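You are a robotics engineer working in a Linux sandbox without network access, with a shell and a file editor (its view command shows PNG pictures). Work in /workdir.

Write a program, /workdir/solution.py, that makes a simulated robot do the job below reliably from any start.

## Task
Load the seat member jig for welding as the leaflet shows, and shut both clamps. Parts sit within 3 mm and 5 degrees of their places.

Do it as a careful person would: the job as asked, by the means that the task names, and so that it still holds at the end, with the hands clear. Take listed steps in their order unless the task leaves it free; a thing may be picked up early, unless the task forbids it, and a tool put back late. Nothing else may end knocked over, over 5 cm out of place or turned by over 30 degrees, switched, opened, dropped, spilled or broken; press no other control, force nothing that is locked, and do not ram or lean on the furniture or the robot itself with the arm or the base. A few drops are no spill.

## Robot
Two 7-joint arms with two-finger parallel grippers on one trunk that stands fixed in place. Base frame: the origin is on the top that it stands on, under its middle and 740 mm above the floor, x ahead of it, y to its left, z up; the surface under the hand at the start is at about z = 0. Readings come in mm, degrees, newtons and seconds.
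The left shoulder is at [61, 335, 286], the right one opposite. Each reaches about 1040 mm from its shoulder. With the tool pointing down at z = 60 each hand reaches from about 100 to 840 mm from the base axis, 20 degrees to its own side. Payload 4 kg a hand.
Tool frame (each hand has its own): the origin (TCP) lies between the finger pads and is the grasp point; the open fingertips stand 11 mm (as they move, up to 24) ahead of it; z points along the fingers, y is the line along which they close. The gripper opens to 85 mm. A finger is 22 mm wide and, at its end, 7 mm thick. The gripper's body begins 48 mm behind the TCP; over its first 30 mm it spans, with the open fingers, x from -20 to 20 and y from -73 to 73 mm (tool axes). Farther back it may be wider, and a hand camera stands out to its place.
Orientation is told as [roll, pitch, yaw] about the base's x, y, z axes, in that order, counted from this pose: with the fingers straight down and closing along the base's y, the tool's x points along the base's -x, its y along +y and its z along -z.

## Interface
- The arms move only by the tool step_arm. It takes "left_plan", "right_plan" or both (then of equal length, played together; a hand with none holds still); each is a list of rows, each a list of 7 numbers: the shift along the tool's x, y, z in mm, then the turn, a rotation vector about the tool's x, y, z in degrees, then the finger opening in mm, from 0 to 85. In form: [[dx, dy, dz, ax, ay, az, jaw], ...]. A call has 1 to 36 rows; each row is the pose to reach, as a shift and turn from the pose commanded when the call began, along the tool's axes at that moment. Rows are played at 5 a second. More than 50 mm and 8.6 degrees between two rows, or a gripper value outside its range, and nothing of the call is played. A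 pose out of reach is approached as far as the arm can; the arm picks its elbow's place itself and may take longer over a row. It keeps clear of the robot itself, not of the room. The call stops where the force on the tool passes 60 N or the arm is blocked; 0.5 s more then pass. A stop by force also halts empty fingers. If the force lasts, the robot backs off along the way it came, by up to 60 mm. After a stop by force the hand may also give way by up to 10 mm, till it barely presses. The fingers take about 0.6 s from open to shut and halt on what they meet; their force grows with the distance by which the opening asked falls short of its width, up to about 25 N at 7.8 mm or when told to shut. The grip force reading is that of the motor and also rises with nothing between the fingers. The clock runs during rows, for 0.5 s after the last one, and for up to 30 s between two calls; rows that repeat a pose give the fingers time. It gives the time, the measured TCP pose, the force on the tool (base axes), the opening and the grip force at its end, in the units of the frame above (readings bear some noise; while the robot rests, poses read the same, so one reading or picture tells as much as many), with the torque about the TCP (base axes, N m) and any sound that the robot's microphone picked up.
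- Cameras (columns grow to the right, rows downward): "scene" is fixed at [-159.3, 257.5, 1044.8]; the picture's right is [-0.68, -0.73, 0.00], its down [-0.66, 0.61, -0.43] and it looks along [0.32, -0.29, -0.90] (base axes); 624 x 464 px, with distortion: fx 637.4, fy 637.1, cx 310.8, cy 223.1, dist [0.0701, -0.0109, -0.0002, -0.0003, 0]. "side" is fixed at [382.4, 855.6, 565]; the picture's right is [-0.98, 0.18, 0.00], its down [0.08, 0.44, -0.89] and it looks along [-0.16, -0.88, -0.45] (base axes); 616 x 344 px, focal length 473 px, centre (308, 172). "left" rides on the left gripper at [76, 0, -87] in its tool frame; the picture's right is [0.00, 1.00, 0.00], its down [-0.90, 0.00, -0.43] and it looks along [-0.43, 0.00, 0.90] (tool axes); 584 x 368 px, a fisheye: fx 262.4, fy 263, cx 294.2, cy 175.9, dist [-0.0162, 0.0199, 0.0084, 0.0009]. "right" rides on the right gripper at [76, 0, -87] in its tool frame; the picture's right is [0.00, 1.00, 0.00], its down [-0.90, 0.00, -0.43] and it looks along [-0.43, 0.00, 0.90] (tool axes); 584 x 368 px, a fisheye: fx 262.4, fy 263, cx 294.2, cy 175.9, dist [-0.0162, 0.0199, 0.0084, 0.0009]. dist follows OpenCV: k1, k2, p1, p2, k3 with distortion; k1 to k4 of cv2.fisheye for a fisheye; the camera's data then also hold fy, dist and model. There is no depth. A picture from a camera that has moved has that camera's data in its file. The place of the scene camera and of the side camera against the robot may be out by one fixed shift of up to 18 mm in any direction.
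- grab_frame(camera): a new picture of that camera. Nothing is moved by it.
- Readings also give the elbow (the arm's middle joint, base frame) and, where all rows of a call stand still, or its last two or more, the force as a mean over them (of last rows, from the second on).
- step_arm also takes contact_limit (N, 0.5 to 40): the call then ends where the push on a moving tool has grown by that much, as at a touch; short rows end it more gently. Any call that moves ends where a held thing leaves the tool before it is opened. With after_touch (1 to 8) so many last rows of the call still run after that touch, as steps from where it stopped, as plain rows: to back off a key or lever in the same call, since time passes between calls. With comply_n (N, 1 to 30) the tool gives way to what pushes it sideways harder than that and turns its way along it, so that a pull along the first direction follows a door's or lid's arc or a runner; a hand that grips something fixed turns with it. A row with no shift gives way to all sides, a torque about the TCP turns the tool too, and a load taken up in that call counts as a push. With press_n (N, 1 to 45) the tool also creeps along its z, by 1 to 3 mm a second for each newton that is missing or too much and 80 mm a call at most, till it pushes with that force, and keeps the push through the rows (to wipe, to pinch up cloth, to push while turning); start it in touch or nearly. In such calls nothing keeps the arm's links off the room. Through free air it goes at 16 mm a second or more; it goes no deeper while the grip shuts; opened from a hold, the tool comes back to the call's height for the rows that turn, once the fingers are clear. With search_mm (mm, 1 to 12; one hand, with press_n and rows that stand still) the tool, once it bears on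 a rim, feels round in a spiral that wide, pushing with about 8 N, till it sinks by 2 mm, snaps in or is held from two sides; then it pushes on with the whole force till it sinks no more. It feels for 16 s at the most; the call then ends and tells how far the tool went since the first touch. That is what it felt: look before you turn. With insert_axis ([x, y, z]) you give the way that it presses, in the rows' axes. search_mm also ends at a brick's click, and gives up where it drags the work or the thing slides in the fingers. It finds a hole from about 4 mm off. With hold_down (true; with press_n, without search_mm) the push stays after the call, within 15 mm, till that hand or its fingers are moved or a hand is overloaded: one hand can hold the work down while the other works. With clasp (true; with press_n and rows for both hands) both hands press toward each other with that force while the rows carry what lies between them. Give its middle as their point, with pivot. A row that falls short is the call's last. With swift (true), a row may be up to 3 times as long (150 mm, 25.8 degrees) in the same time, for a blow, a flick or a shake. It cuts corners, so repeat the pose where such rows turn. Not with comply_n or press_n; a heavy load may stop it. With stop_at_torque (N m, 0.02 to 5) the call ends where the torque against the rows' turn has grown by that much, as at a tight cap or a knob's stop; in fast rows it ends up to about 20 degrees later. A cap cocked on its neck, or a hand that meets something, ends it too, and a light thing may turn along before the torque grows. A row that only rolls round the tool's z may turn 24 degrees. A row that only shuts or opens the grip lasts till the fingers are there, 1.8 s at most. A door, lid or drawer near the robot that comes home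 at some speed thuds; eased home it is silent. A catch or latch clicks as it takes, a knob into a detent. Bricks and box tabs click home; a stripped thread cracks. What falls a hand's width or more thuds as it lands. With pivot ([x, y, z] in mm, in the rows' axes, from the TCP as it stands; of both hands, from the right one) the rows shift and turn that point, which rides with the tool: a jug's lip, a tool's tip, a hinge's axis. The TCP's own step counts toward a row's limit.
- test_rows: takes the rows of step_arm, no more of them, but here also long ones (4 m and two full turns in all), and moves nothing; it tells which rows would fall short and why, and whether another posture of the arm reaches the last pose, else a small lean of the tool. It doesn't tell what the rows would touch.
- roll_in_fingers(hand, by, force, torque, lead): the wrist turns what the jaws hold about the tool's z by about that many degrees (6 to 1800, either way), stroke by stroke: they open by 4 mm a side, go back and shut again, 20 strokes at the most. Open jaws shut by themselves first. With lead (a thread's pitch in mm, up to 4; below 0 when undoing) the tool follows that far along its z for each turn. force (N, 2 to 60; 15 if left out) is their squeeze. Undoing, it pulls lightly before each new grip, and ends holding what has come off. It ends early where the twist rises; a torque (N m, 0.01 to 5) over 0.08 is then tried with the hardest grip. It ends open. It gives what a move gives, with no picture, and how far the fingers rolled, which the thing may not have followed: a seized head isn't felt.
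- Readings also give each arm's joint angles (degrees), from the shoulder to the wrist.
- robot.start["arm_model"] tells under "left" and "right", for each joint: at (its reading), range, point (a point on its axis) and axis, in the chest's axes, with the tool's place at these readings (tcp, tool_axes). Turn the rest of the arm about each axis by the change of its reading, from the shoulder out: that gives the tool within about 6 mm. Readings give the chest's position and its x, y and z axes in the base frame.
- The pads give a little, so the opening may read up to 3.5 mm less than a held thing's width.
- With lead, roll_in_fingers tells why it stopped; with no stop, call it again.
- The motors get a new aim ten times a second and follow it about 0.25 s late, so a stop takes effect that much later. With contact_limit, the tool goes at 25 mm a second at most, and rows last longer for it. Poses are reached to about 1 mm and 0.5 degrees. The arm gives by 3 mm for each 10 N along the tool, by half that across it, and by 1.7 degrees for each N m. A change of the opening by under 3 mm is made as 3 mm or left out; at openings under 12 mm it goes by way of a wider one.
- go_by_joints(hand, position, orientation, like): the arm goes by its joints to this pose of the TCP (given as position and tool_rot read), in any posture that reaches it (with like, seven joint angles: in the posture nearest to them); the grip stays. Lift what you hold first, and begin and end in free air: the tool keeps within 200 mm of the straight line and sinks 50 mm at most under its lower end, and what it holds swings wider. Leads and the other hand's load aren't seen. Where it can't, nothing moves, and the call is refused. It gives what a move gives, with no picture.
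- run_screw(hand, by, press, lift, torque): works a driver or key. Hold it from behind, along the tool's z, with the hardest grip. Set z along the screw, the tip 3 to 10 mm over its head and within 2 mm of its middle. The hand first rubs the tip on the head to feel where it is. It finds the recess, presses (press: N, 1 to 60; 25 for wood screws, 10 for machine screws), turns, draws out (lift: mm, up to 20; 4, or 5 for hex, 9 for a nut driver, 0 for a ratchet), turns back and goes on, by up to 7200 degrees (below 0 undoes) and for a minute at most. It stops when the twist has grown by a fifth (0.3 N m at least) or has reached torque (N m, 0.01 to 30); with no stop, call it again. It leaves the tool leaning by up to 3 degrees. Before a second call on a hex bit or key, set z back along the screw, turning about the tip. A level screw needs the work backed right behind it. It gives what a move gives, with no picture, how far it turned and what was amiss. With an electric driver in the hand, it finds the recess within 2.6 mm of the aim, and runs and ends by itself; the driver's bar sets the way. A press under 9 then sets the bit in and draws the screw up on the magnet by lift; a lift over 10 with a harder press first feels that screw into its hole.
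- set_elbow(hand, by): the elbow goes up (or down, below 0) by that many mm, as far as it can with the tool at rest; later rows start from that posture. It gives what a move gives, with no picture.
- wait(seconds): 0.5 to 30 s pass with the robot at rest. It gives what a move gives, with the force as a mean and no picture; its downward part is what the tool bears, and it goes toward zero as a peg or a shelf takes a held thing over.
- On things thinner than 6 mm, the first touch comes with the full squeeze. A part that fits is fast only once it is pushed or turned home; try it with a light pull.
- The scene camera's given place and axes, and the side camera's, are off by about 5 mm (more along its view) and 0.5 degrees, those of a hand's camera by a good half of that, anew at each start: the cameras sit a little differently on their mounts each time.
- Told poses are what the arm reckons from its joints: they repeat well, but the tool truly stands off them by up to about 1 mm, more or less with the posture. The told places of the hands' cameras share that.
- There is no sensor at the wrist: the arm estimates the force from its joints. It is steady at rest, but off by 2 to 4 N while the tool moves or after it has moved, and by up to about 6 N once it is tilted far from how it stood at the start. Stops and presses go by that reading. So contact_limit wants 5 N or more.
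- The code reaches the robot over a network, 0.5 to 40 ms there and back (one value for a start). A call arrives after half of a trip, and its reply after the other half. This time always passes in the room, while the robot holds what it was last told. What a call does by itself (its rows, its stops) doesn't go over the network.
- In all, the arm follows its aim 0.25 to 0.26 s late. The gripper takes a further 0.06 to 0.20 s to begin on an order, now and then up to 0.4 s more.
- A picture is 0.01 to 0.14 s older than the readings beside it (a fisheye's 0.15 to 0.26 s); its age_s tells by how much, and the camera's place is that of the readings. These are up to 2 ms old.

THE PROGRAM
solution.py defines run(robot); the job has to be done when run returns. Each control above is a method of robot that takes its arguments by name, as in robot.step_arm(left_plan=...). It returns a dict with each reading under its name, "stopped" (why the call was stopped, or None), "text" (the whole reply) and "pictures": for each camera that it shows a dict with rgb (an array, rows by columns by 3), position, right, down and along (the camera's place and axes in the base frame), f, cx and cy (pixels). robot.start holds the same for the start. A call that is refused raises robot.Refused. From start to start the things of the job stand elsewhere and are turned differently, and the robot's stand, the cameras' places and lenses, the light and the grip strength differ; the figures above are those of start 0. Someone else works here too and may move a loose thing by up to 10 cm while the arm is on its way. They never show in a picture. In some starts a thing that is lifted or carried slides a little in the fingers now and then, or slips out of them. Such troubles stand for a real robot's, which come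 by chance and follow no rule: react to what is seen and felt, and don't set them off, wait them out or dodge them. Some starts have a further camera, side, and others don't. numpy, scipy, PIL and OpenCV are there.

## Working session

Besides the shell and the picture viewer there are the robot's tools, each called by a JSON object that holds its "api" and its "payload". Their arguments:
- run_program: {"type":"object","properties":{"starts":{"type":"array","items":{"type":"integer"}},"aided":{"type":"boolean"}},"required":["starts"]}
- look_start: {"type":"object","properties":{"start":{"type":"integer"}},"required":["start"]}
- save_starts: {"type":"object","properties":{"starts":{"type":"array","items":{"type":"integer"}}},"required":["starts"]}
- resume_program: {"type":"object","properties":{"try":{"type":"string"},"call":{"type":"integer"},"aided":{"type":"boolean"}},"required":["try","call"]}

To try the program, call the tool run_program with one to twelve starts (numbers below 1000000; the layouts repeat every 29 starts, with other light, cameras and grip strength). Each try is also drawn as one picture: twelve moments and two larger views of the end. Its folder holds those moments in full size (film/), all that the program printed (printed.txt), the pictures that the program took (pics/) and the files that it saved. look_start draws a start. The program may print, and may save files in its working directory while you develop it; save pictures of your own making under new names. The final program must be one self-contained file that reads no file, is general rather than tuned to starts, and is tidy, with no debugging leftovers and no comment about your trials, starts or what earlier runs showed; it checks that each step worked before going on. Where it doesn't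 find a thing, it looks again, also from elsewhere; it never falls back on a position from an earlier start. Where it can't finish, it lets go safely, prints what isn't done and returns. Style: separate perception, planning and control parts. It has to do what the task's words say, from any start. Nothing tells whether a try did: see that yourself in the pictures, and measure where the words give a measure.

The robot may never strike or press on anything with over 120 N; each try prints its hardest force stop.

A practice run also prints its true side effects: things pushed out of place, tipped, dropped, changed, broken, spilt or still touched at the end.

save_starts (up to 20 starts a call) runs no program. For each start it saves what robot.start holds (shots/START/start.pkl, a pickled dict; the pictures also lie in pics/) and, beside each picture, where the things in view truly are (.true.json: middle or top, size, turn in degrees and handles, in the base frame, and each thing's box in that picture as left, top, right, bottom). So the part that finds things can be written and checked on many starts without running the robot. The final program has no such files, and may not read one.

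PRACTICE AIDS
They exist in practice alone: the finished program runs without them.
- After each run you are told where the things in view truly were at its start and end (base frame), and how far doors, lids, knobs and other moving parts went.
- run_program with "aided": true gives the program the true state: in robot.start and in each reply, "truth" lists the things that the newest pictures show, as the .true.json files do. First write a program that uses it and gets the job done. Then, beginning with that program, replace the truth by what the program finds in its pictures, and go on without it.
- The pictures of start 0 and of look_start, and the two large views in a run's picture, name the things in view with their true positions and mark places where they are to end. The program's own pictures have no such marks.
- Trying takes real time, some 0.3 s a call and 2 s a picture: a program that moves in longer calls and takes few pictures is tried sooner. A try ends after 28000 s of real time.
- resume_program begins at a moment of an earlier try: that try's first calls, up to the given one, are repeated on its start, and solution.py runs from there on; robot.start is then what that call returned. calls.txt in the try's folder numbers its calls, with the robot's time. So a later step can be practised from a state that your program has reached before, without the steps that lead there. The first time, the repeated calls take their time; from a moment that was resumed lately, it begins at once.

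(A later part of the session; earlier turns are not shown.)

```bash
cd /workdir; cat dev/b1_views.py dev/b2_parts.py
```

```text
# =============================================================================
# Perception: pictures, fitting shapes to their edges, finding things
# =============================================================================

class View:
    """One picture, with its camera's geometry. mounts holds each camera's correction."""

    def __init__(self, camera, picture, mounts, tool=None, opening=JAW_OPEN):
        self.camera, self.mounts, self.tool = camera, mounts, tool
        self.gripper = None if tool is None else gripper_shape(round(opening))
        self.rgb = np.asarray(picture["rgb"], np.float32)
        self.lens = {key: picture.get(key) for key in ("f", "fy", "cx", "cy", "dist", "model")}
        self.told = np.eye(4)
        axes = np.column_stack([picture["right"], picture["down"], picture["along"]])
        self.told[:3, :3] = Rotation.from_matrix(axes).as_matrix()
        self.told[:3, 3] = picture["position"]
        self.tones = np.sqrt(self.rgb * 255 + 800)
        self.usable = self._usable_pixels()
        self.bare = self._bare_table()

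    @property
    def frame(self):
        return self.told @ twist(self.mounts.get(self.camera, np.zeros(6)))

    @property
    def eye(self):
        return self.frame[:3, 3]

    def project(self, points):
        """Pixel coordinates of points in the base frame; far outside for what is out of sight."""
        x, y, z = np.moveaxis(transform(inverse(self.frame), points), -1, 0)
        lens, k = self.lens, self.lens["dist"]
        if lens["model"] == "fisheye":
            radius = np.hypot(x, y) + 1e-9
            angle = np.minimum(np.arctan2(radius, z), 1.5)
            scale = angle * np.polyval([k[3], k[2], k[1], k[0], 1], angle ** 2) / radius
            a, b = x * scale, y * scale
        else:
            depth = np.maximum(z, np.hypot(x, y) / 1.5 + 1e-9)
            a, b = x / depth, y / depth
            if k is not None:
                r2 = a * a + b * b
                scale = np.polyval([k[4], k[1], k[0], 1], r2)
                a, b = (a * scale + 2 * k[2] * a * b + k[3] * (r2 + 2 * a * a),
                        b * scale + k[2] * (r2 + 2 * b * b) + 2 * k[3] * a * b)
        return np.stack([lens["f"] * a + lens["cx"], (lens["fy"] or lens["f"]) * b + lens["cy"]], -1)

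    def pixel_size(self, point):
        """How many mm one pixel spans at this point."""
        return np.linalg.norm(point - self.eye) / self.lens["f"]

    def sees(self, points):
        return sample(self.usable, self.project(points)) > 0.5

    def _usable_pixels(self):
        """1 inside the lens's circle and beside the hand's own fingers."""
        usable = np.zeros(self.rgb.shape[:2], np.uint8)
        usable[2:-2, 2:-2] = 1
        if self.lens["model"] == "fisheye":
            rows, columns = np.indices(usable.shape)
            usable[np.hypot(columns - self.lens["cx"], rows - self.lens["cy"]) > 1.06 * self.lens["f"]] = 0
        if self.gripper is not None:
            margin = 2 if self.camera in self.mounts else 20
            for solid in self.gripper.solids:
                if solid.high[2] > -50:
                    pixels = self.project(transform(self.tool, solid.edge_points(10)))
                    hull = cv2.convexHull(np.round(pixels).astype(np.int32))
                    cv2.fillConvexPoly(usable, hull, 0)
                    cv2.polylines(usable, [hull], True, 0, 2 * margin)
        return usable.astype(np.float32)

    def _bare_table(self):
        """From 0 on things to 1 on the bare green table top; metal that mirrors it is darker."""
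        logs = np.log(cv2.GaussianBlur(self.rgb, (0, 0), 0.6) + 20)
        red, green, blue = np.moveaxis(logs, -1, 0)
        greenness = np.minimum(green - red, green - blue + 0.15)
        like_table = (greenness > 0.15) & (green - blue < 0.33) & (green - blue > 0.05) & (self.usable > 0)
        if like_table.sum() < 500:
            return np.zeros_like(self.usable)
        by_colour = (greenness - np.median(greenness[like_table]) + 0.16) / 0.14
        by_brightness = (green - np.median(green[like_table]) + 0.5) / 0.2
        return np.clip(np.minimum(by_colour, by_brightness) + 0.5, 0, 1).astype(np.float32)


def sample(image, pixels, smooth=cv2.INTER_LINEAR):
    """The image's values at these pixel coordinates; 0 outside of it."""
    flat = np.reshape(pixels, (-1, 2)).astype(np.float32)
    padded = np.pad(flat, ((0, 512 - len(flat) % 512), (0, 0))).reshape(-1, 512, 2)
    values = cv2.remap(image, padded, None, smooth)
    return values.reshape(-1, *image.shape[2:])[:len(flat)].reshape(*np.shape(pixels)[:-1], *image.shape[2:])


def level_grid(corner, size, step, z=0.0):
    """Points of a level grid; its first index runs along y and its second along x."""
    x, y = np.meshgrid(corner[0] + step * np.arange(size[0]), corner[1] + step * np.arange(size[1]))
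    return np.stack([x, y, np.full_like(x, z, float)], -1)


@dataclass
class Edges:
    """A shape's outline in one view, and the picture's edges that were found beside it."""
    view: View
    points: np.ndarray
    normals: np.ndarray
    found: np.ndarray
    weights: np.ndarray
    is_rim: np.ndarray

    def misses(self, frame):
        return np.sum((self.found - self.view.project(transform(frame, self.points))) * self.normals, 1)


def is_unhidden(eye, points, hiders):
    """For each point, whether none of these pairs of shape and pose stands between it and the eye."""
    before, unhidden = points + 2 * unit(eye - points), np.ones(len(points), bool)
    for shape, frame in hiders:
        unhidden &= shape.ray_entry(transform(inverse(frame), eye), transform(inverse(frame), before)) > 1
    return unhidden


def find_edges(view, shape, frame, reach, hiders=()):
    """Look for the picture's edges up to reach pixels beside the shape's outline."""
    eye = view.eye
    chosen = shape.outline(transform(inverse(frame), eye))
    points = transform(frame, shape.points[chosen])
    visible = view.sees(points) & is_unhidden(eye, points, hiders)
    chosen, points = chosen[visible], points[visible]
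    pixels = view.project(points)
    along = unit(view.project(points + 0.5 * shape.tangents[chosen] @ frame[:3, :3].T) - pixels)
    normals = np.c_[-along[:, 1], along[:, 0]]
    steps = np.arange(-reach - 1, reach + 1.01, 0.25)
    lines = pixels[:, None] + normals[:, None] * steps[:, None]
    profile = np.mean([sample(view.tones, lines + k * along[:, None], cv2.INTER_CUBIC) for k in (-1, 0, 1)], 0)
    contrast = np.linalg.norm(profile[:, 6:] - profile[:, :-6], axis=2)
    before, here, after, steps = contrast[:, :-2], contrast[:, 1:-1], contrast[:, 2:], steps[4:-4]
    merit = np.where((here > before) & (here >= after), here * np.exp(-(steps / reach) ** 2), 0)
    best = np.arange(len(merit)), merit.argmax(1)
    bend = np.minimum(before[best] - 2 * here[best] + after[best], -1e-6)
    offsets = steps[best[1]] + np.clip(0.125 * (before[best] - after[best]) / bend, -0.25, 0.25)
    weights = np.where(merit[best] > 0, np.clip((here[best] - 4) / 8, 0, 1), 0)
    return Edges(view, shape.points[chosen], normals, pixels + normals * offsets[:, None], weights,
                 shape.is_rim[chosen])


def twist_rates(edges, frame, about):
    """How fast each outline point crosses its edge as the shape shifts and turns in the frame about."""
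    points = transform(frame, edges.points)
    pixels = edges.view.project(points)
    rates = np.column_stack([np.sum((edges.view.project(points + 0.1 * axis) - pixels) * edges.normals, 1) / 0.1
                             for axis in about[:3, :3].T])
    return np.hstack([rates, np.radians(np.cross(transform(inverse(about), points), rates))])


ON_TABLE = np.array([20.0, 20.0, 1e-3, 1e-3, 1e-3, 20.0])
MOUNT_DOUBT = np.array([4.0, 4.0, 4.0, 0.35, 0.35, 0.35])
EDGE_DOUBT = 2.0


def fit_shape(views, shape, frame, reaches, doubt=ON_TABLE, axes=None, hiders=(), calibrate=()):
    """Move the shape till its outline lies on the pictures' edges.

    doubt tells how far it may shift along and turn about the frame axes (by default
    the base's axes at its middle). The mounts of the cameras named in calibrate are
    fitted along with it.
    """
    axes = pose(transform(frame, shape.middle)) if axes is None else axes
    mounts = views[0].mounts
    placed = lambda values: axes @ twist(values[:6]) @ inverse(axes) @ frame
    values = np.concatenate([np.zeros(6)] + [mounts.get(camera, np.zeros(6)) for camera in calibrate])
    stiffness = (EDGE_DOUBT / np.concatenate([doubt] + [MOUNT_DOUBT] * len(calibrate))) ** 2
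    for reach in reaches:
        now, blocks = placed(values), []
        for view in views:
            edges = find_edges(view, shape, now, reach, hiders)
            rates = np.zeros((len(edges.points), len(values)))
            rates[:, :6] = twist_rates(edges, now, axes)
            if view.camera in calibrate:
                first = 6 + 6 * calibrate.index(view.camera)
                rates[:, first:first + 6] = -twist_rates(edges, now, view.frame)
            blocks.append((rates, edges.misses(now), edges.weights))
        rates, misses, weights = (np.concatenate(column) for column in zip(*blocks))
        step = np.zeros(len(values))
        for spread in reach * np.array([1.0, 0.6, 0.4, 0.3, 0.25, 0.25]):
            robust = weights / (1 + ((misses - rates @ step) / spread) ** 2)
            step = np.linalg.solve(rates.T @ (rates * robust[:, None]) + np.diag(stiffness),
                                   rates.T @ (robust * misses) - stiffness * values)
        values = values + step
        for index, camera in enumerate(calibrate):
            mounts[camera] = values[6 + 6 * index:12 + 6 * index]
    return placed(values)


def edge_support(views, shape, frame, hiders=()):
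    """The share of the shape's visible outline and rims that lies on edges; the worse of the two counts more."""
    found = [find_edges(view, shape, frame, 2.5, hiders) for view in views]
    slack = lambda edges: np.hypot(1.0, np.where(edges.is_rim, 0.9, 0.45) / edges.view.pixel_size(frame[:3, 3]))
    hits = np.concatenate([edges.weights * np.exp(-(edges.misses(frame) / slack(edges)) ** 2) for edges in found])
    is_rim = np.concatenate([edges.is_rim for edges in found])
    if len(hits) < 12:
        return 0.0
    shares = [hits[group].mean() for group in (is_rim, ~is_rim) if group.sum() >= 6]
    return float(0.6 * min(shares) + 0.4 * np.mean(shares))


def spot_jig(views):
    """The jig's rough pose, from its blue plate and its yellow label and blocks; None if unseen."""
    step, corner, half = 5.0, (-300.0, -1000.0), 45
    grid = level_grid(corner, (280, 400), step, PLATE_TOP)
    blue, yellow, weight = (np.zeros(grid.shape[:2], np.float32) for _ in range(3))
    for view in views:
        pixels = view.project(grid)
        red_, green_, blue_ = np.moveaxis(np.log(sample(view.rgb, pixels) + 20), -1, 0)
        seen = sample(view.usable, pixels)
        blue += seen * ((blue_ - red_ > 0.3) & (blue_ - green_ > 0.15))
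        yellow += seen * ((red_ - blue_ > 0.6) & (green_ - blue_ > 0.45))
        weight += seen
    blue, yellow = blue / np.maximum(weight, 1), yellow / np.maximum(weight, 1)
    best = (0.0, None)
    around = level_grid((-half * step,) * 2, (2 * half + 1,) * 2, step)
    for yaw in range(0, 360, 3):
        x, y, _ = np.moveaxis(transform(pose(rpy=(0, 0, -yaw)), around), -1, 0)
        plate, rim = (abs(x) < 205) & (abs(y) < 65), (abs(x) < 220) & (abs(y) < 80)
        label = (abs(x) < 75) & (abs(y + 51) < 9)
        blocks = (abs(abs(x) - PIVOT_X) < 23) & (abs(y) < 22)
        mean = lambda mask: (mask / mask.sum()).astype(np.float32)
        score = (cv2.filter2D(blue, -1, mean(plate & ~label & ~blocks) - mean(rim & ~plate))
                 + cv2.filter2D(yellow, -1, 0.5 * mean(label) + 0.3 * mean(blocks) - 0.8 * mean(plate)))
        if score.max() > best[0]:
            x, y, _ = grid[np.unravel_index(score.argmax(), score.shape)]
            best = (score.max(), pose((x, y, 0), (0, 0, yaw)))
    return best[1] if best[0] > 0.4 else None


class Plan:
    """A level patch of cells, on which views and shapes are laid out as seen from an eye."""

    def __init__(self, centre, half, step, z):
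        self.step, self.z, self.size = step, z, 2 * int(half / step) + 1
        self.corner = np.asarray(centre[:2]) - step * (self.size // 2)
        self.cells = level_grid(self.corner, (self.size, self.size), step, z)

    def locate(self, points, eye):
        """Column and row of the cells that the eye sees in line with these points."""
        sight = points - eye
        return (eye[:2] + sight[..., :2] * (self.z - eye[2]) / np.minimum(sight[..., 2:], -10) - self.corner) / self.step

    def shadow(self, shape, frame, eye):
        """1 on the cells that the eye sees in line with the shape."""
        mask = np.zeros((self.size, self.size), np.uint8)
        spots = np.int32(8 * self.locate(transform(frame, shape.corners), eye))
        for corners in np.split(spots, shape.starts):
            cv2.fillConvexPoly(mask, cv2.convexHull(corners), 1, shift=3)
        return mask

    def evidence(self, view, known):
        """1 where the view shows a thing, -1 where it shows bare table; and where it can tell."""
        pixels = view.project(self.cells)
        told = sample(view.usable, pixels)
        for shape, frame in known:
            told *= 1 - cv2.dilate(self.shadow(shape, frame, view.eye), np.ones((3, 3)))
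        return (1 - 2 * sample(view.bare, pixels)) * told, told


def match_silhouettes(plan, layers, kind, lie, count):
    """The best few rough poses of a part with its middle on the plan. layers pairs each eye with its evidence."""
    centre = plan.cells[plan.size // 2, plan.size // 2]
    posed = lambda point, yaw: kind.resting(lie, *point[:2], yaw, plan.z - kind.height(lie))
    radius = kind.shape.radius
    stamp = Plan(centre, 1.15 * radius + 4 * plan.step, plan.step, plan.z)
    yaws = np.linspace(0, kind.period if lie == UPRIGHT else 360, int(kind.period * radius / plan.step / 90) + 4,
                       endpoint=False)
    scores = np.zeros((len(yaws), plan.size, plan.size), np.float32)
    for score, frame in zip(scores, (posed(centre, yaw) for yaw in yaws)):
        for eye, evidence in layers:
            body = stamp.shadow(kind.shape, frame, eye)
            inner, outer = body - cv2.erode(body, np.ones((5, 5))), cv2.dilate(body, np.ones((5, 5))) - body
            kernel = 0.2 * body / body.sum() + 0.3 * inner / inner.sum() - 0.5 * outer / max(outer.sum(), 1)
            score += cv2.filter2D(evidence, -1, kernel.astype(np.float32), borderType=cv2.BORDER_CONSTANT)
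    width = max(3, int(radius / plan.step / 2))
    peaks = np.argwhere((scores == ndimage.maximum_filter(scores, (len(yaws) // 8 + 2, width, width), mode="wrap"))
                        & (scores > 0.25 * len(layers)))
    peaks = peaks[np.argsort(-scores[tuple(peaks.T)])[:count]]
    return [(scores[k, row, column] / len(layers), posed(plan.cells[row, column], yaws[k])) for k, row, column in peaks]


def best_views(views, point, known, count):
    """The views that show a place most sharply and from above."""
    def merit(view):
        clear = is_unhidden(view.eye, point[None], known)[0]
        around = point + np.array([direction(angle) for angle in range(0, 360, 45)]) * 25
        return clear * view.sees(around).mean() ** 2 * unit(view.eye - point)[2] ** 2 / view.pixel_size(point)
    merits = np.array([merit(view) for view in views])
    return [views[k] for k in np.argsort(-merits)[:count] if merits[k] > 0.3 * merits.max()]


def has_its_colour(views, kind, frame):
    """Whether the thing at this pose is golden or grey, as its kind should be."""
    points = transform(frame, 0.7 * (kind.shape.points - kind.shape.middle) + kind.shape.middle)
    colours = np.vstack([sample(view.rgb, view.project(points))[view.sees(points)] for view in views])
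    if not len(colours):
        return False
    red, green, blue = np.log(colours + 20).T
    golden = np.mean((red - blue > 0.35) & (green - blue > 0.25))
    coloured = np.mean(abs(red - blue) > 0.45)
    return golden > 0.3 if kind.golden else coloured < 0.4


SURE = 0.5


@dataclass(eq=False)
class Sighting:
    """A part that was seen lying about, and how well it fitted the pictures."""
    kind: Kind
    frame: np.ndarray
    score: float

    @property
    def middle(self):
        return transform(self.frame, self.kind.shape.middle)


def inspect_place(views, kind, lie, centre, spread, known):
    """The best fit of a part that lies within spread of a place; None if there is none."""
    height = kind.height(lie)
    views = best_views(views, np.r_[centre[:2], height], known, 4)
    if not views:
        return None
    plan = Plan(centre, spread + 1.2 * kind.shape.radius, 0.7 + kind.shape.radius / 45, height)
    layers = [(view.eye, plan.evidence(view, known)[0]) for view in views]
    sightings = []
    for match, rough in match_silhouettes(plan, layers, kind, lie, 1 + 3 * kind.period // 360):
        frame = fit_shape(views, kind.shape, rough, (5, 3, 2, 2), hiders=known)
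        if has_its_colour(views, kind, frame):
            support = edge_support(views, kind.shape, frame, known)
            sightings.append(Sighting(kind, frame, 0.35 * match + 0.65 * support))
    return max(sightings, key=lambda sighting: sighting.score, default=None)


def find_parts(views, kind, lies, centre, spread, known, wanted=1):
    """Up to so many parts of a kind that the views show on the table within spread of a place."""
    plan = Plan(centre, spread + kind.shape.radius, 2 + kind.shape.radius / 40, 5.0)
    total, weight = np.zeros((2, plan.size, plan.size), np.float32)
    for view in views:
        evidence, told = plan.evidence(view, known)
        sight = view.eye - plan.cells
        trust = np.float32((sight[..., 2] / np.linalg.norm(sight, axis=2)) ** 4 * view.lens["f"] / sight[..., 2])
        total += trust * evidence
        weight += trust * told
    overhead = [(np.r_[centre[:2], 1e5], total / (weight + 0.02))]
    places, sightings = [], []
    roughs = [found for lie in lies for found in match_silhouettes(plan, overhead, kind, lie, 60)]
    for _, rough in sorted(roughs, key=lambda found: -found[0]):
        place = transform(rough, kind.shape.middle)
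        taken = places + [sighting.middle for sighting in sightings]
        if np.linalg.norm((place - centre)[:2]) > spread or any(np.linalg.norm(place - other) < 20 for other in taken):
            continue
        places.append(place)
        fits = filter(None, (inspect_place(views, kind, lie, place, 20, known) for lie in lies))
        best = max(fits, key=lambda sighting: sighting.score, default=None)
        if best and best.score > SURE and all(np.linalg.norm(best.middle - other.middle) > 15 for other in sightings):
            sightings.append(best)
        if len(sightings) == wanted or len(places) == wanted + 5:
            break
    return sightings


def share_shown(view, kind, frame, known):
    """The share of a part's outline in this view that other things don't hide."""
    seen, in_picture = (len(find_edges(view, kind.shape, frame, 2, hiders).points) for hiders in (known, ()))
    return seen / max(in_picture, 1)


# How far a part may shift and turn from where it is expected.
AS_SEEN = np.array([1.0, 1.0, 0.3, 1e-3, 1e-3, 3.0])
GRIPPED = np.array([1.0, 0.4, 0.3, 1e-3, 1e-3, 0.7])
IN_FINGERS = np.array([0.5, 0.4, 4.0, 0.7, 2.0, 0.7])
ON_PINS = np.array([0.5, 0.5, 0.3, 0.5, 0.5, 5.0])
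ON_PIVOT = np.array([0.3, 0.3, 0.3, 1e-3, 10.0, 1e-3])


def confirm_part(view, part, known):
    """The part's pose from close by; None if the view shows that it is no longer where it was seen."""
    if share_shown(view, part.kind, part.frame, known) < 0.6:
        return part.frame
    frame = fit_shape([view], part.kind.shape, part.frame, (8, 5, 3, 2), AS_SEEN, hiders=known)
    distance, angle = separation(part.frame, frame)
    in_place = distance < 6 and angle < 10 and edge_support([view], part.kind.shape, frame, known) > 0.35
    return frame if in_place else None


def fit_in_fingers(view, kind, frame, guesses, doubt, known):
    """The best fit of a part between the fingers from guesses of how it has moved; and its support."""
    closing = view.tool[:3, 1]
    axes = pose(transform(view.tool, (0, 0, 17)), (np.degrees(np.arcsin(closing[2])), 0, heading(closing) - 90))
    fits = []
    for guess in guesses:
        moved = axes @ twist(guess) @ inverse(axes) @ frame
        fitted = fit_shape([view], kind.shape, moved, (6, 4, 3, 2), doubt, axes, known)
        fits.append((edge_support([view], kind.shape, fitted, known) - 0.07 * np.count_nonzero(guess), fitted))
    return max(fits, key=lambda fit: fit[0])[::-1]


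def fit_gripped(view, kind, frame, known, is_square):
    """The pose of a part that the fingers have just shut on; None if it isn't near where it is expected."""
    if share_shown(view, kind, frame, known) < 0.6:
        return frame
    turns = (0,) if is_square else (-45, -36, -27, -18, -9, 9, 18, 27, 36, 45)
    guesses = [(push, 0, 0, 0, 0, turn) for push in range(-25, 26, 5) for turn in turns]
    frame, support = fit_in_fingers(view, kind, frame, guesses, GRIPPED, known)
    return frame if support > 0.35 else None


def fit_held(view, kind, held, known):
    """A held part's pose in the tool's frame, where it may have slid down or tipped."""
    likely = itertools.product((0,), (0, 4, 8, -4), range(-16, 17, 8))
    unlikely = itertools.product((0, -3, 3, -6, 6), (0, 4, 8, -4), range(-42, 43, 7))
    for moves, needed in ((likely, 0.62), (unlikely, 0.38)):
        guesses = [(push, 0, -drop, 0, tip, 0) for push, drop, tip in moves]
        frame, support = fit_in_fingers(view, kind, view.tool @ held, guesses, IN_FINGERS, known)
        if support > needed:
            return inverse(view.tool) @ frame
    return held


def is_placed(frame, goal):
    distance, angle = separation(goal, frame)
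    return distance < 3 and angle < 4.5


def fit_seated(views, kind, goal, known):
    """How well the views bear out a part on the pins of this goal, and its pose; a nut may have turned there."""
    turns = range(-40, 41, 10) if kind is NUT else (0,)
    fits = [fit_shape(views, kind.shape, goal @ pose(rpy=(0, 0, turn)), (4, 3, 2, 2), ON_PINS, hiders=known)
            for turn in turns]
    return max(((edge_support(views, kind.shape, frame, known), frame) for frame in fits), key=lambda fit: fit[0])


def lever_angle(views, mount, known):
    """How far a clamp's lever stands open."""
    fits = []
    for angle in range(0, 100, 8):
        frame = fit_shape(views, LEVER, mount @ pose(rpy=(0, angle, 0)), (6, 4, 2), ON_PIVOT, mount, known)
        fits.append((edge_support(views, LEVER, frame, known), twist_of(inverse(mount) @ frame)[4]))
    return max(fits)[1]


def is_gone(views, part):
    """Whether the views show bare table where a part lay."""
    points = transform(part.frame, 0.8 * (part.kind.shape.points - part.kind.shape.middle) + part.kind.shape.middle)
    bare = np.concatenate([sample(view.bare, view.project(points))[view.sees(points)] for view in views])
    return len(bare) > len(points) / 2 and bare.mean() > 0.7
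```

```bash
cd /workdir; cat dev/b2b_fallen.py; cat dev/lg.py
```

```text
def strange_edges(view, known, blur):
    """Maps of the edges that no known thing accounts for, one for each of 16 ways they may run.

    A crowd of edges, as in print, counts for little.
    """
    smooth = cv2.GaussianBlur(view.tones, (0, 0), 0.7)
    sharp = smooth - cv2.GaussianBlur(view.tones, (0, 0), 2.5)
    slopes = np.sum((cv2.Sobel(sharp, cv2.CV_32F, 1, 0) + 1j * cv2.Sobel(sharp, cv2.CV_32F, 0, 1)) ** 2, 2)
    chosen = cv2.Canny(np.uint8(np.clip(smooth, 0, 255)), 12, 20, L2gradient=True)
    for shape, frame in known:
        points = transform(frame, shape.points)
        pieces = points[:, None] + [[-2.0], [2.0]] * (shape.tangents @ frame[:3, :3].T)[:, None]
        pixels = view.project(pieces[is_unhidden(view.eye, points, known)])
        cv2.polylines(chosen, list(np.int32(np.round(pixels))), False, 0)
    strength = (chosen > 0) * cv2.erode(view.usable, np.ones((5, 5))) * np.clip((np.sqrt(abs(slopes)) - 8) / 16, 0, 1)
    field = ndimage.gaussian_filter(strength * slopes / (abs(slopes) + 1e-9), blur) * 2.5 * blur
    field /= np.maximum(abs(field), 1)
    maps = [np.float32(np.maximum(-(field * np.exp(-2j * np.pi * k / 16)).real, 0)) for k in range(16)]
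    return [layer - cv2.GaussianBlur(layer, (0, 0), 4 * blur) for layer in maps]


def even_directions(count):
    """So many directions, spread evenly over the sphere from top to bottom."""
    z, turn = np.linspace(1, -1, count), np.pi * (3 - np.sqrt(5)) * np.arange(count)
    return np.c_[np.sqrt(1 - z * z) * np.cos(turn), np.sqrt(1 - z * z) * np.sin(turn), z]


def edge_volumes(views, cells, step, directions, known):
    """For each direction and cell, how well the views bear out a strange edge that runs there that way."""
    total, count = np.zeros((len(directions), *cells.shape[:3]), np.float32), np.zeros(cells.shape[:3], np.float32)
    for view in views:
        pixels, blur = view.project(cells), 0.75 * step / view.pixel_size(cells.mean((0, 1, 2)))
        found = np.stack([sample(layer, pixels) for layer in strange_edges(view, known, blur)])
        rates = np.complex64([(view.project(cells + axis) - pixels) @ (1, 1j) for axis in np.eye(3)])
        for volume, along in zip(total, np.float32(directions)):
            way = np.round(np.angle(np.tensordot(along, rates, 1)) * len(found) / np.pi).astype(int) % len(found)
            volume += np.take_along_axis(found, way[None], 0)[0]
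        count += sample(view.usable, pixels)
    total /= np.maximum(count, len(views) / 2)
    return total


def gaps_to(known, points):
    """How far each point is from the table and from the known things; below 0 inside them."""
    return np.min([points[:, 2]] + [shape.distance(transform(inverse(frame), points)) for shape, frame in known], 0)


def all_turns(kind):
    """Turns of a part that cover all the ways in which it can look different, about 12 degrees apart."""
    for up, yaw in itertools.product(even_directions(260), range(0, 360, 12)):
        if heading(up) % 360 < kind.period and (kind is not NUT or up[2] > -0.1):
            yield pose(rpy=(0, -np.degrees(np.arccos(up[2])), yaw)) @ pose(rpy=(0, 0, -heading(up)))


FALLEN_HEIGHT = 75.0
ANY_WAY = np.full(6, 20.0)
LEVEL = np.array([20.0, 20.0, 20.0, 1e-3, 1e-3, 20.0])


def fallen_guesses(views, kind, centre, spread, known):
    """Rough poses of a part that may lie in any way, the best first, by trying all turns at all places."""
    shape, step = kind.shape, min(kind.shape.radius / 7, 6.0)
    border, size = int(shape.radius / step) + 2, (int(FALLEN_HEIGHT / step) + 1, *[2 * int(spread / step) + 1] * 2)
    corner = np.r_[centre[:2] - spread, 0.0]
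    cells = corner + step * (np.moveaxis(np.indices(np.add(size, 2 * border))[::-1], 0, -1) - border)
    directions = even_directions(140)[:70]
    volumes = edge_volumes(views, cells, step, directions, known)
    volumes[:, gaps_to(known, cells.reshape(-1, 3)).reshape(cells.shape[:3]) < -0.8 * step] = -1
    toward_eyes, guesses = unit(np.mean([view.eye for view in views], 0) - centre), []
    for turn in all_turns(kind):
        chosen = shape.outline(shape.middle + 0.7 * CLOSE_BY * toward_eyes @ turn[:3, :3])
        chosen = chosen[np.linspace(0, len(chosen) - 1, 48).astype(int)]
        offsets = np.round(transform(turn, shape.points[chosen] - shape.middle) / step).astype(int) + border
        scores = np.zeros(size, np.float32)
        for (x, y, z), k in zip(offsets, abs(transform(turn, shape.tangents[chosen]) @ directions.T).argmax(1)):
            scores += volumes[k, z:z + size[0], y:y + size[1], x:x + size[2]]
        for _ in range(2):
            best = np.array(np.unravel_index(scores.argmax(), size))
            guesses.append((scores.max(), pose(corner + step * best[::-1]) @ turn @ pose(-shape.middle)))
            scores[tuple(slice(max(0, k - 4), k + 5) for k in best)] = -np.inf
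    return [frame for _, frame in sorted(guesses, key=lambda guess: -guess[0])]


def levelled(kind, frame):
    """The pose turned into the nearest of the part's ways of resting; None if none is near."""
    ups = np.array([twin[2, :3] for lie in kind.lies for twin in kind.twins(pose(rpy=lie))]) @ frame[:3, :3].T
    up, middle = ups[ups[:, 2].argmax()], pose(transform(frame, kind.shape.middle))
    if up[2] < np.cos(np.radians(15)):
        return None
    turn = unit(np.cross(up, UP)) * np.degrees(np.arccos(min(up[2], 1.0)))
    return middle @ twist(np.r_[0, 0, 0, turn]) @ inverse(middle) @ frame


def fallen_score(views, kind, frame, known):
    """How well the views bear out a part at this pose; 0 where it couldn't rest there."""
    if abs(gaps_to(known, transform(frame, kind.shape.points)).min()) > 2.5 or not has_its_colour(views, kind, frame):
        return 0.0
    shown = np.mean([share_shown(view, kind, frame, known) for view in views])
    return min(1, shown + 0.25) * edge_support(views, kind.shape, frame, known)


def fit_fallen(views, kind, rough, known):
    """A part that may lie in any way, fitted from a rough pose; level, unless it clearly leans."""
    frame = fit_shape(views, kind.shape, rough, (6, 4, 3, 2, 2), ANY_WAY, hiders=known)
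    fits = [Sighting(kind, frame, fallen_score(views, kind, frame, known) - 0.07)]
    level = levelled(kind, frame)
    if level is not None:
        level = fit_shape(views, kind.shape, level, (4, 3, 2), LEVEL, hiders=known)
        fits.append(Sighting(kind, level, fallen_score(views, kind, level, known)))
    return max(fits, key=lambda fit: fit.score)


def find_fallen(views, kind, centre, spread, known):
    """Up to three places near this one where a part seems to have fallen, also on the jig; the likeliest first."""
    is_near = lambda first, second: np.linalg.norm(first - second) < 0.5 * kind.shape.radius
    tried, fits, sightings = [], [], []
    for rough in fallen_guesses(views, kind, centre, spread, known):
        place = transform(rough, kind.shape.middle)
        if len(tried) < 80 and sum(is_near(place, other) for other in tried) < 12:
            tried.append(place)
            fits.append(fit_fallen(views, kind, rough, known))
    for fit in sorted(fits, key=lambda fit: -fit.score):
        if fit.score > 0.45 and not any(is_near(fit.middle, other.middle) for other in sightings):
            sightings.append(fit)
    return sightings[:3]
import sys,time;sys.path.insert(0,'/workdir/dev')
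from util import *
import subprocess
subprocess.run('cd /workdir/dev; cat a_models.py b1_views.py b2_parts.py b2b_fallen.py b3_room.py b4_scene.py c1_routes.py c2_grasps.py $(ls c3_*.py 2>/dev/null) d_control.py e_job.py > core.py',shell=True)
exec(open('/workdir/dev/core.py').read())
np.set_printoptions(precision=2,suppress=True,linewidth=200)
KIND={k.name:k for k in KINDS}
def getlog(run):
    L=pickle.load(open(run if run.endswith('.pkl') else f'/workdir/runs/{run}/log.pkl','rb'))
    for l in L: l['pic']['rgb']=cv2.imdecode(l['pic']['rgb'],1)
    return L
def mkview(l,mounts=None): return View(l['cam'],l['pic'],l['mounts'] if mounts is None else mounts,l['tool'],l['width'] or 85)
def draw(v,things,z=2,crop=None,text=''):
    im=cv2.resize(gam(v.rgb.astype(np.uint8)[:,:,::-1],.75),None,fx=z,fy=z,interpolation=cv2.INTER_CUBIC)
    for (shape,f),c in zip(things,[(0,0,255),(255,0,255),(0,255,255),(255,255,0)]*3):
        P=transform(f,shape.points[shape.outline(transform(inverse(f),v.eye))])
        for p in v.project(P): cv2.circle(im,tuple(((p+.5)*z*8-4).astype(int)),7,c,-1,cv2.LINE_AA,3)
    if crop is not None:
        c,hw,hh=crop;u=((v.project(c)+.5)*z).astype(int);pad=2000
        im=np.pad(im,((hh,hh),(hw,hw),(0,0)))[np.clip(u[1],0,im.shape[0]):,np.clip(u[0],0,im.shape[1]):][:2*hh,:2*hw].copy()
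    cv2.putText(im,text,(5,15),0,.5,(0,255,255));return im
def things_of(l):
    T=l['truth'] or [];return T['things'] if isinstance(T,dict) else T
if __name__=='__main__':
    L=getlog(sys.argv[1]);ims=[];z=float(sys.argv[2])
    for n in map(int,sys.argv[3:]):
        l=L[n];v=mkview(l);th=[]
        if 'seen' in l: th.append((KIND[l['kind']].shape,l['seen']))
        if 'held1' in l: th.append((KIND[l['kind']].shape,l['tool']@l['held1']))
        ims.append(draw(v,th,z,text=f"#{n} {l['tag']}"))
    cv2.imwrite('/workdir/pics/a.png',tile(ims,max(1,int(1800/584/z))))
def rebuild(L,n,s):
    l=L[n];sc=Scene();sc.jig=l['jig'];sc.clamps=l['clamps']
    rooms=[x['room'] for x in L[:n+1] if x.get('room') is not None]
    if rooms: sc.room.heights=rooms[-1].astype(float)
    else:
        for x in L[:n]:
            if 'survey' in x['tag'] or 'find_jig' in x['tag']: sc.room.carve(mkview(x,l['mounts']))
        for shape, frame in [(JIG, sc.jig), (Shape(TRUNK_FOOT), np.eye(4))] + sc.on_jig(): sc.room.hand_over(shape, frame, 15)
        for x in L[:n+1]:
            for k,f in x['loose'] or []: sc.room.hand_over(KIND[k].shape,f,15)
    sc.loose=[Sighting(KIND[k],f,1) for k,f in l['loose']];sc.seated={st:l['seated'][st.name] for st in SEATS if st.name in l['seated']}
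    st=start(s%29);return sc,{h:Reach(st,h) for h in HANDS}
```

```bash
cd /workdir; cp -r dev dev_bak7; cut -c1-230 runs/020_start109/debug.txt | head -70
```

```text
  #11 loose: [('chann', 0, [83.0, -220.0, 8.0], 0.68), ('bridg', 0, [285.0, -50.0, 12.0], 0.64), ('angle', 0, [-143.0, -271.0, 21.0], 0.69), ('weld ', 0, [-101.0, -164.0, 4.0], 0.72), ('weld ', 0, [-386.0, -117.0, 4.0], 0.63)]
  approach channel entry 45 goal tilt 0 left axis 1 skew 0 gap 80.0 [  0.   0. -63.] [   0.   -0. -135.] 2s
  #12 confirm channel [-0.1 -0.2  0.  -0.   0.  -0.1] 0.87
  t=69 do/take/line_to/_pl left CL [648.6 316.3  21.6] [  0.1  -0.2 -62.8] F [ 2.7 -0.7  1.2] w 80.4 
  #13 gripped channel [ 0.   0.1 -0.  -0.   0.   0. ] true-est [-0.3  0.7  0. ] tilt 0 support 0.79
INJECTED drop of channel at [ -1. -31. 180.]
  #[14, 15] finds [('chann', 0, [4.0, -100.0, 8.0], 0.71)] true {((4.0, -100.0, 8.0), 0)}
  #14 seated channel 0.24 [ 0.   0.2 -0.  -0.  -0.   0.4] true-est [ 73.5 -67.2 -35.8] tilt 0
  #15 seated channel 0.27 [-0.   0.  -0.   0.  -0.  -1.7] true-est [ 73.5 -67.2 -35.8] tilt 0
  #[16, 17, 18] confirm_find ('chann', 0, [4.0, -99.0, 8.0], 0.66)
  approach channel entry 45 goal tilt 0 NONE 4s
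  approach channel entry 0 goal tilt 0 left axis 1 skew -36 gap 85.0 [  -0.    0. -172.] [  0.   0. 180.] 28s
  #19 confirm channel [-0.1  0.  -0.   0.  -0.   0.1] 0.85
  t=158 do/load/rearrange/move/take/line_to/_pl left CL [527.  348.7  28.1] [   0.1   -0.2 -172.3] F [ 1.7 -0.4  2.1] w 84.8 
  SHORT do/load/rearrange/move/take/set_jaws left [527.  348.1  28.1] [  -0.     0.  -172.2] [12.9  1.2] [  2.5  41.4   6.9 102.2  -8.5  35.8   1.8] ["left joints allow a turn about the tool's z of: [230.0, -220.0]"]
  #20 gripped channel NONE true-est [ 1.8  8.6 -0.4] tilt 0 support 0.13
  SHORT do/load/rearrange/move/take/line_to left [527.  348.1  83.1] [  -0.     0.  -172.2] [12.  1.] [  2.9  38.1   8.3 100.6  -7.   42.6   0.8] ["left joints allow a turn about the tool's z of: [230.0, -220.0]"]
the fingers didn't get hold of the channel
  #[21, 22] finds [('chann', 0, [10.0, -94.0, 8.0], 0.73)] true {((11.0, -95.0, 8.0), 0)}
  #21 seated channel 0.26 [-0.1 -0.5 -0.1  0.   0.1 -0.6] true-est [ 74.5 -59.2 -35.8] tilt 0
  #22 seated channel 0.3 [0.  0.4 0.  0.1 0.  0.3] true-est [ 74.5 -59.2 -35.8] tilt 0
  #[23, 24, 25] confirm_find ('chann', 0, [10.0, -94.0, 8.0], 0.72)
  approach channel entry 45 goal tilt 0 NONE 5s
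  approach channel entry 0 goal tilt 0 left axis 1 skew 45 gap 85.0 [ -0.  24. -90.] [  0.  24. -60.] 25s
  #26 confirm channel [-0.1 -0.8  0.   0.   0.   0.1] 0.85
  t=244 do/load/rearrange/move/take/line_to/_pl left CL [508.3 329.7  29.8] [ -0.2  24.1 -90.2] F [-2.5 -2.1  1.7] w 85.2 
  SHORT do/load/rearrange/move/take/set_jaws left [508.4 329.6  30.2] [ -0.   24.  -90.1] [14.2  1.7] [  34.6   46.7   28.9  103.4    4.6   37.8 -106.9] ["left joints allow a turn about the tool's z of: [330.0, -130.0]"]
  #27 gripped channel NONE true-est [-2.4 -1.   0.3] tilt 0 support 0.15
  SHORT do/load/rearrange/move/take/line_to left [508.3 307.2  80.4] [ -0.   24.  -90.1] [14.1  1.7] [  36.7   44.4   29.3  101.1    4.5   46.1 -106.7] ["left joints allow a turn about the tool's z of: [330.0, -130.0]"]
the fingers didn't get hold of the channel
  #[28, 29] finds [('chann', 0, [7.0, -94.0, 8.0], 0.57)] true {((8.0, -95.0, 8.0), 0)}
  #28 seated channel 0.29 [ 0.   0.2  0.  -0.1 -0.  -0.2] true-est [ 72.5 -61.2 -35.8] tilt 0
  #29 seated channel 0.27 [ 0.  -0.  -0.   0.  -0.   1.5] true-est [ 72.5 -61.2 -35.8] tilt 0
  #[30, 31, 32] confirm_find ('chann', 0, [7.0, -94.0, 7.0], 0.69)
  approach channel entry 45 goal tilt 0 NONE 5s
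  approach channel entry 0 goal tilt 0 left axis 1 skew 45 gap 85.0 [  0. -24.  90.] [  0. -24. 120.] 22s
  #33 confirm channel [-0.3  0.8  0.   0.   0.  -0.1] 0.8
  t=327 do/load/rearrange/move/take/line_to/_pl left CL [505.5 328.2  29.7] [ -0.4 -24.1  90.1] F [-1.  -1.1 -0.4] w 85.2 
  SHORT do/load/rearrange/move/take/set_jaws left [505.5 328.7  30.1] [  0.  -24.   89.9] [15.4  1.8] [ 11.9  44.4  -6.4 102.6  39.9  46.3  41.8] ["left joints allow a turn about the tool's z of: [150.0, -310.0]"]
  #34 gripped channel NONE true-est [-0.6 -2.1  0.4] tilt 0 support 0.17
  SHORT do/load/rearrange/move/take/line_to left [505.5 306.3  80.3] [  0.  -24.   89.9] [14.6  1.5] [ 12.5  42.1  -8.8 101.   36.3  53.5  44.8] ["left joints allow a turn about the tool's z of: [150.0, -310.0]"]
the fingers didn't get hold of the channel
  #[35, 36] finds [('chann', 0, [5.0, -94.0, 8.0], 0.71)] true {((5.0, -95.0, 8.0), 0)}
  #35 seated channel 0.25 [-0.  -0.3 -0.   0.  -0.   0.6] true-est [ 70.5 -63.2 -35.8] tilt 0
  #36 seated channel 0.28 [-0.   0.3  0.   0.  -0.  -1.1] true-est [ 70.5 -63.2 -35.8] tilt 0
  #[37, 38, 39] confirm_find ('chann', 0, [5.0, -94.0, 7.0], 0.74)
  approach channel entry 45 goal tilt 0 NONE 5s
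  approach channel entry 0 goal tilt 0 left axis 1 skew 45 gap 85.0 [  0. -12.  90.] [  0. -12.  90.] 14s
  #40 confirm channel [-0.1  0.6  0.   0.   0.  -0. ] 0.85
  t=404 do/load/rearrange/move/take/line_to/_pl left CL [504.6 329.1  29.3] [  0.3 -11.9  90.1] F [-0.7 -0.7 -0.7] w 85.2 
  SHORT do/load/rearrange/move/take/set_jaws left [504.1 328.8  29.1] [  0. -12.  90.] [16.1  3.1] [ -3.1  43.1 -17.6 105.2  38.5  39.2  50.6] ["left joints allow a turn about the tool's z of: [150.0, -310.0]"]
  #41 gripped channel NONE true-est [-2.1 -2.3  0.5] tilt 0 support 0.19
  SHORT do/load/rearrange/move/take/set_jaws left [516.5 320.   34.2] [ -2.  -11.   88.2] [15.9  3. ] [ -2.8  43.7 -16.9 105.4  37.9  40.8  49.5] ["left joints allow a turn about the tool's z of: [150.0, -310.0]"]
the fingers didn't get hold of the channel
  #[42, 43] finds [('chann', 0, [4.0, -94.0, 8.0], 0.58)] true {((4.0, -94.0, 8.0), 0)}
  #42 seated channel 0.29 [-0.  -0.2 -0.   0.  -0.   0.8] true-est [ 69.5 -63.2 -35.8] tilt 0
  #43 seated channel 0.28 [-0.   0.4  0.   0.  -0.  -0.8] true-est [ 69.5 -63.2 -35.8] tilt 0
  #[44, 45, 46] confirm_find ('chann', 0, [4.0, -94.0, 8.0], 0.73)
  approach channel entry 45 goal tilt 0 NONE 5s
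  approach channel entry 0 goal tilt 0 left axis 1 skew 45 gap 85.0 [ -0.  30. -90.] [  0.  30. -90.] 24s
  #47 confirm channel [-0.3 -0.7  0.   0.   0.  -0. ] 0.87
  t=495 do/load/rearrange/move/take/line_to/_pl left CL [503.7 324.8  26.8] [  0.   30.2 -90. ] F [ 0.4 -0.7 -0.9] w 84.8 
  SHORT do/load/rearrange/move/take/set_jaws left [504.  325.1  26.6] [ -0.  30. -90.] [17.6  2.3] [ 50.   55.9  48.7 102.7 -14.3  40.4 -93.2] ["left joints allow a turn about the tool's z of: [340.0, -120.0]"]
  #48 gripped channel NONE true-est [-1.  -0.1  0.5] tilt 0 support 0.14
  SHORT do/load/rearrange/move/take/line_to left [504.  297.6  74.2] [ -0.  30. -90.] [16.9  2.3] [ 52.1  54.3  49.9 100.3 -12.9  49.5 -94.6] ["left joints allow a turn about the tool's z of: [330.0, -120.0]"]
the fingers didn't get hold of the channel
  #[49, 50] finds [('chann', 0, [2.0, -94.0, 8.0], 0.58)] true {((2.0, -95.0, 8.0), 0)}
  #49 seated channel 0.27 [ 0.   0.1  0.  -0.   0.  -0.5] true-est [ 68.5 -65.2 -35.8] tilt 0
  #50 seated channel 0.26 [-0.  -0.1 -0.   0.   0.   0.9] true-est [ 68.5 -65.2 -35.8] tilt 0
  #[51, 52, 53] confirm_find ('chann', 0, [2.0, -94.0, 8.0], 0.69)
```

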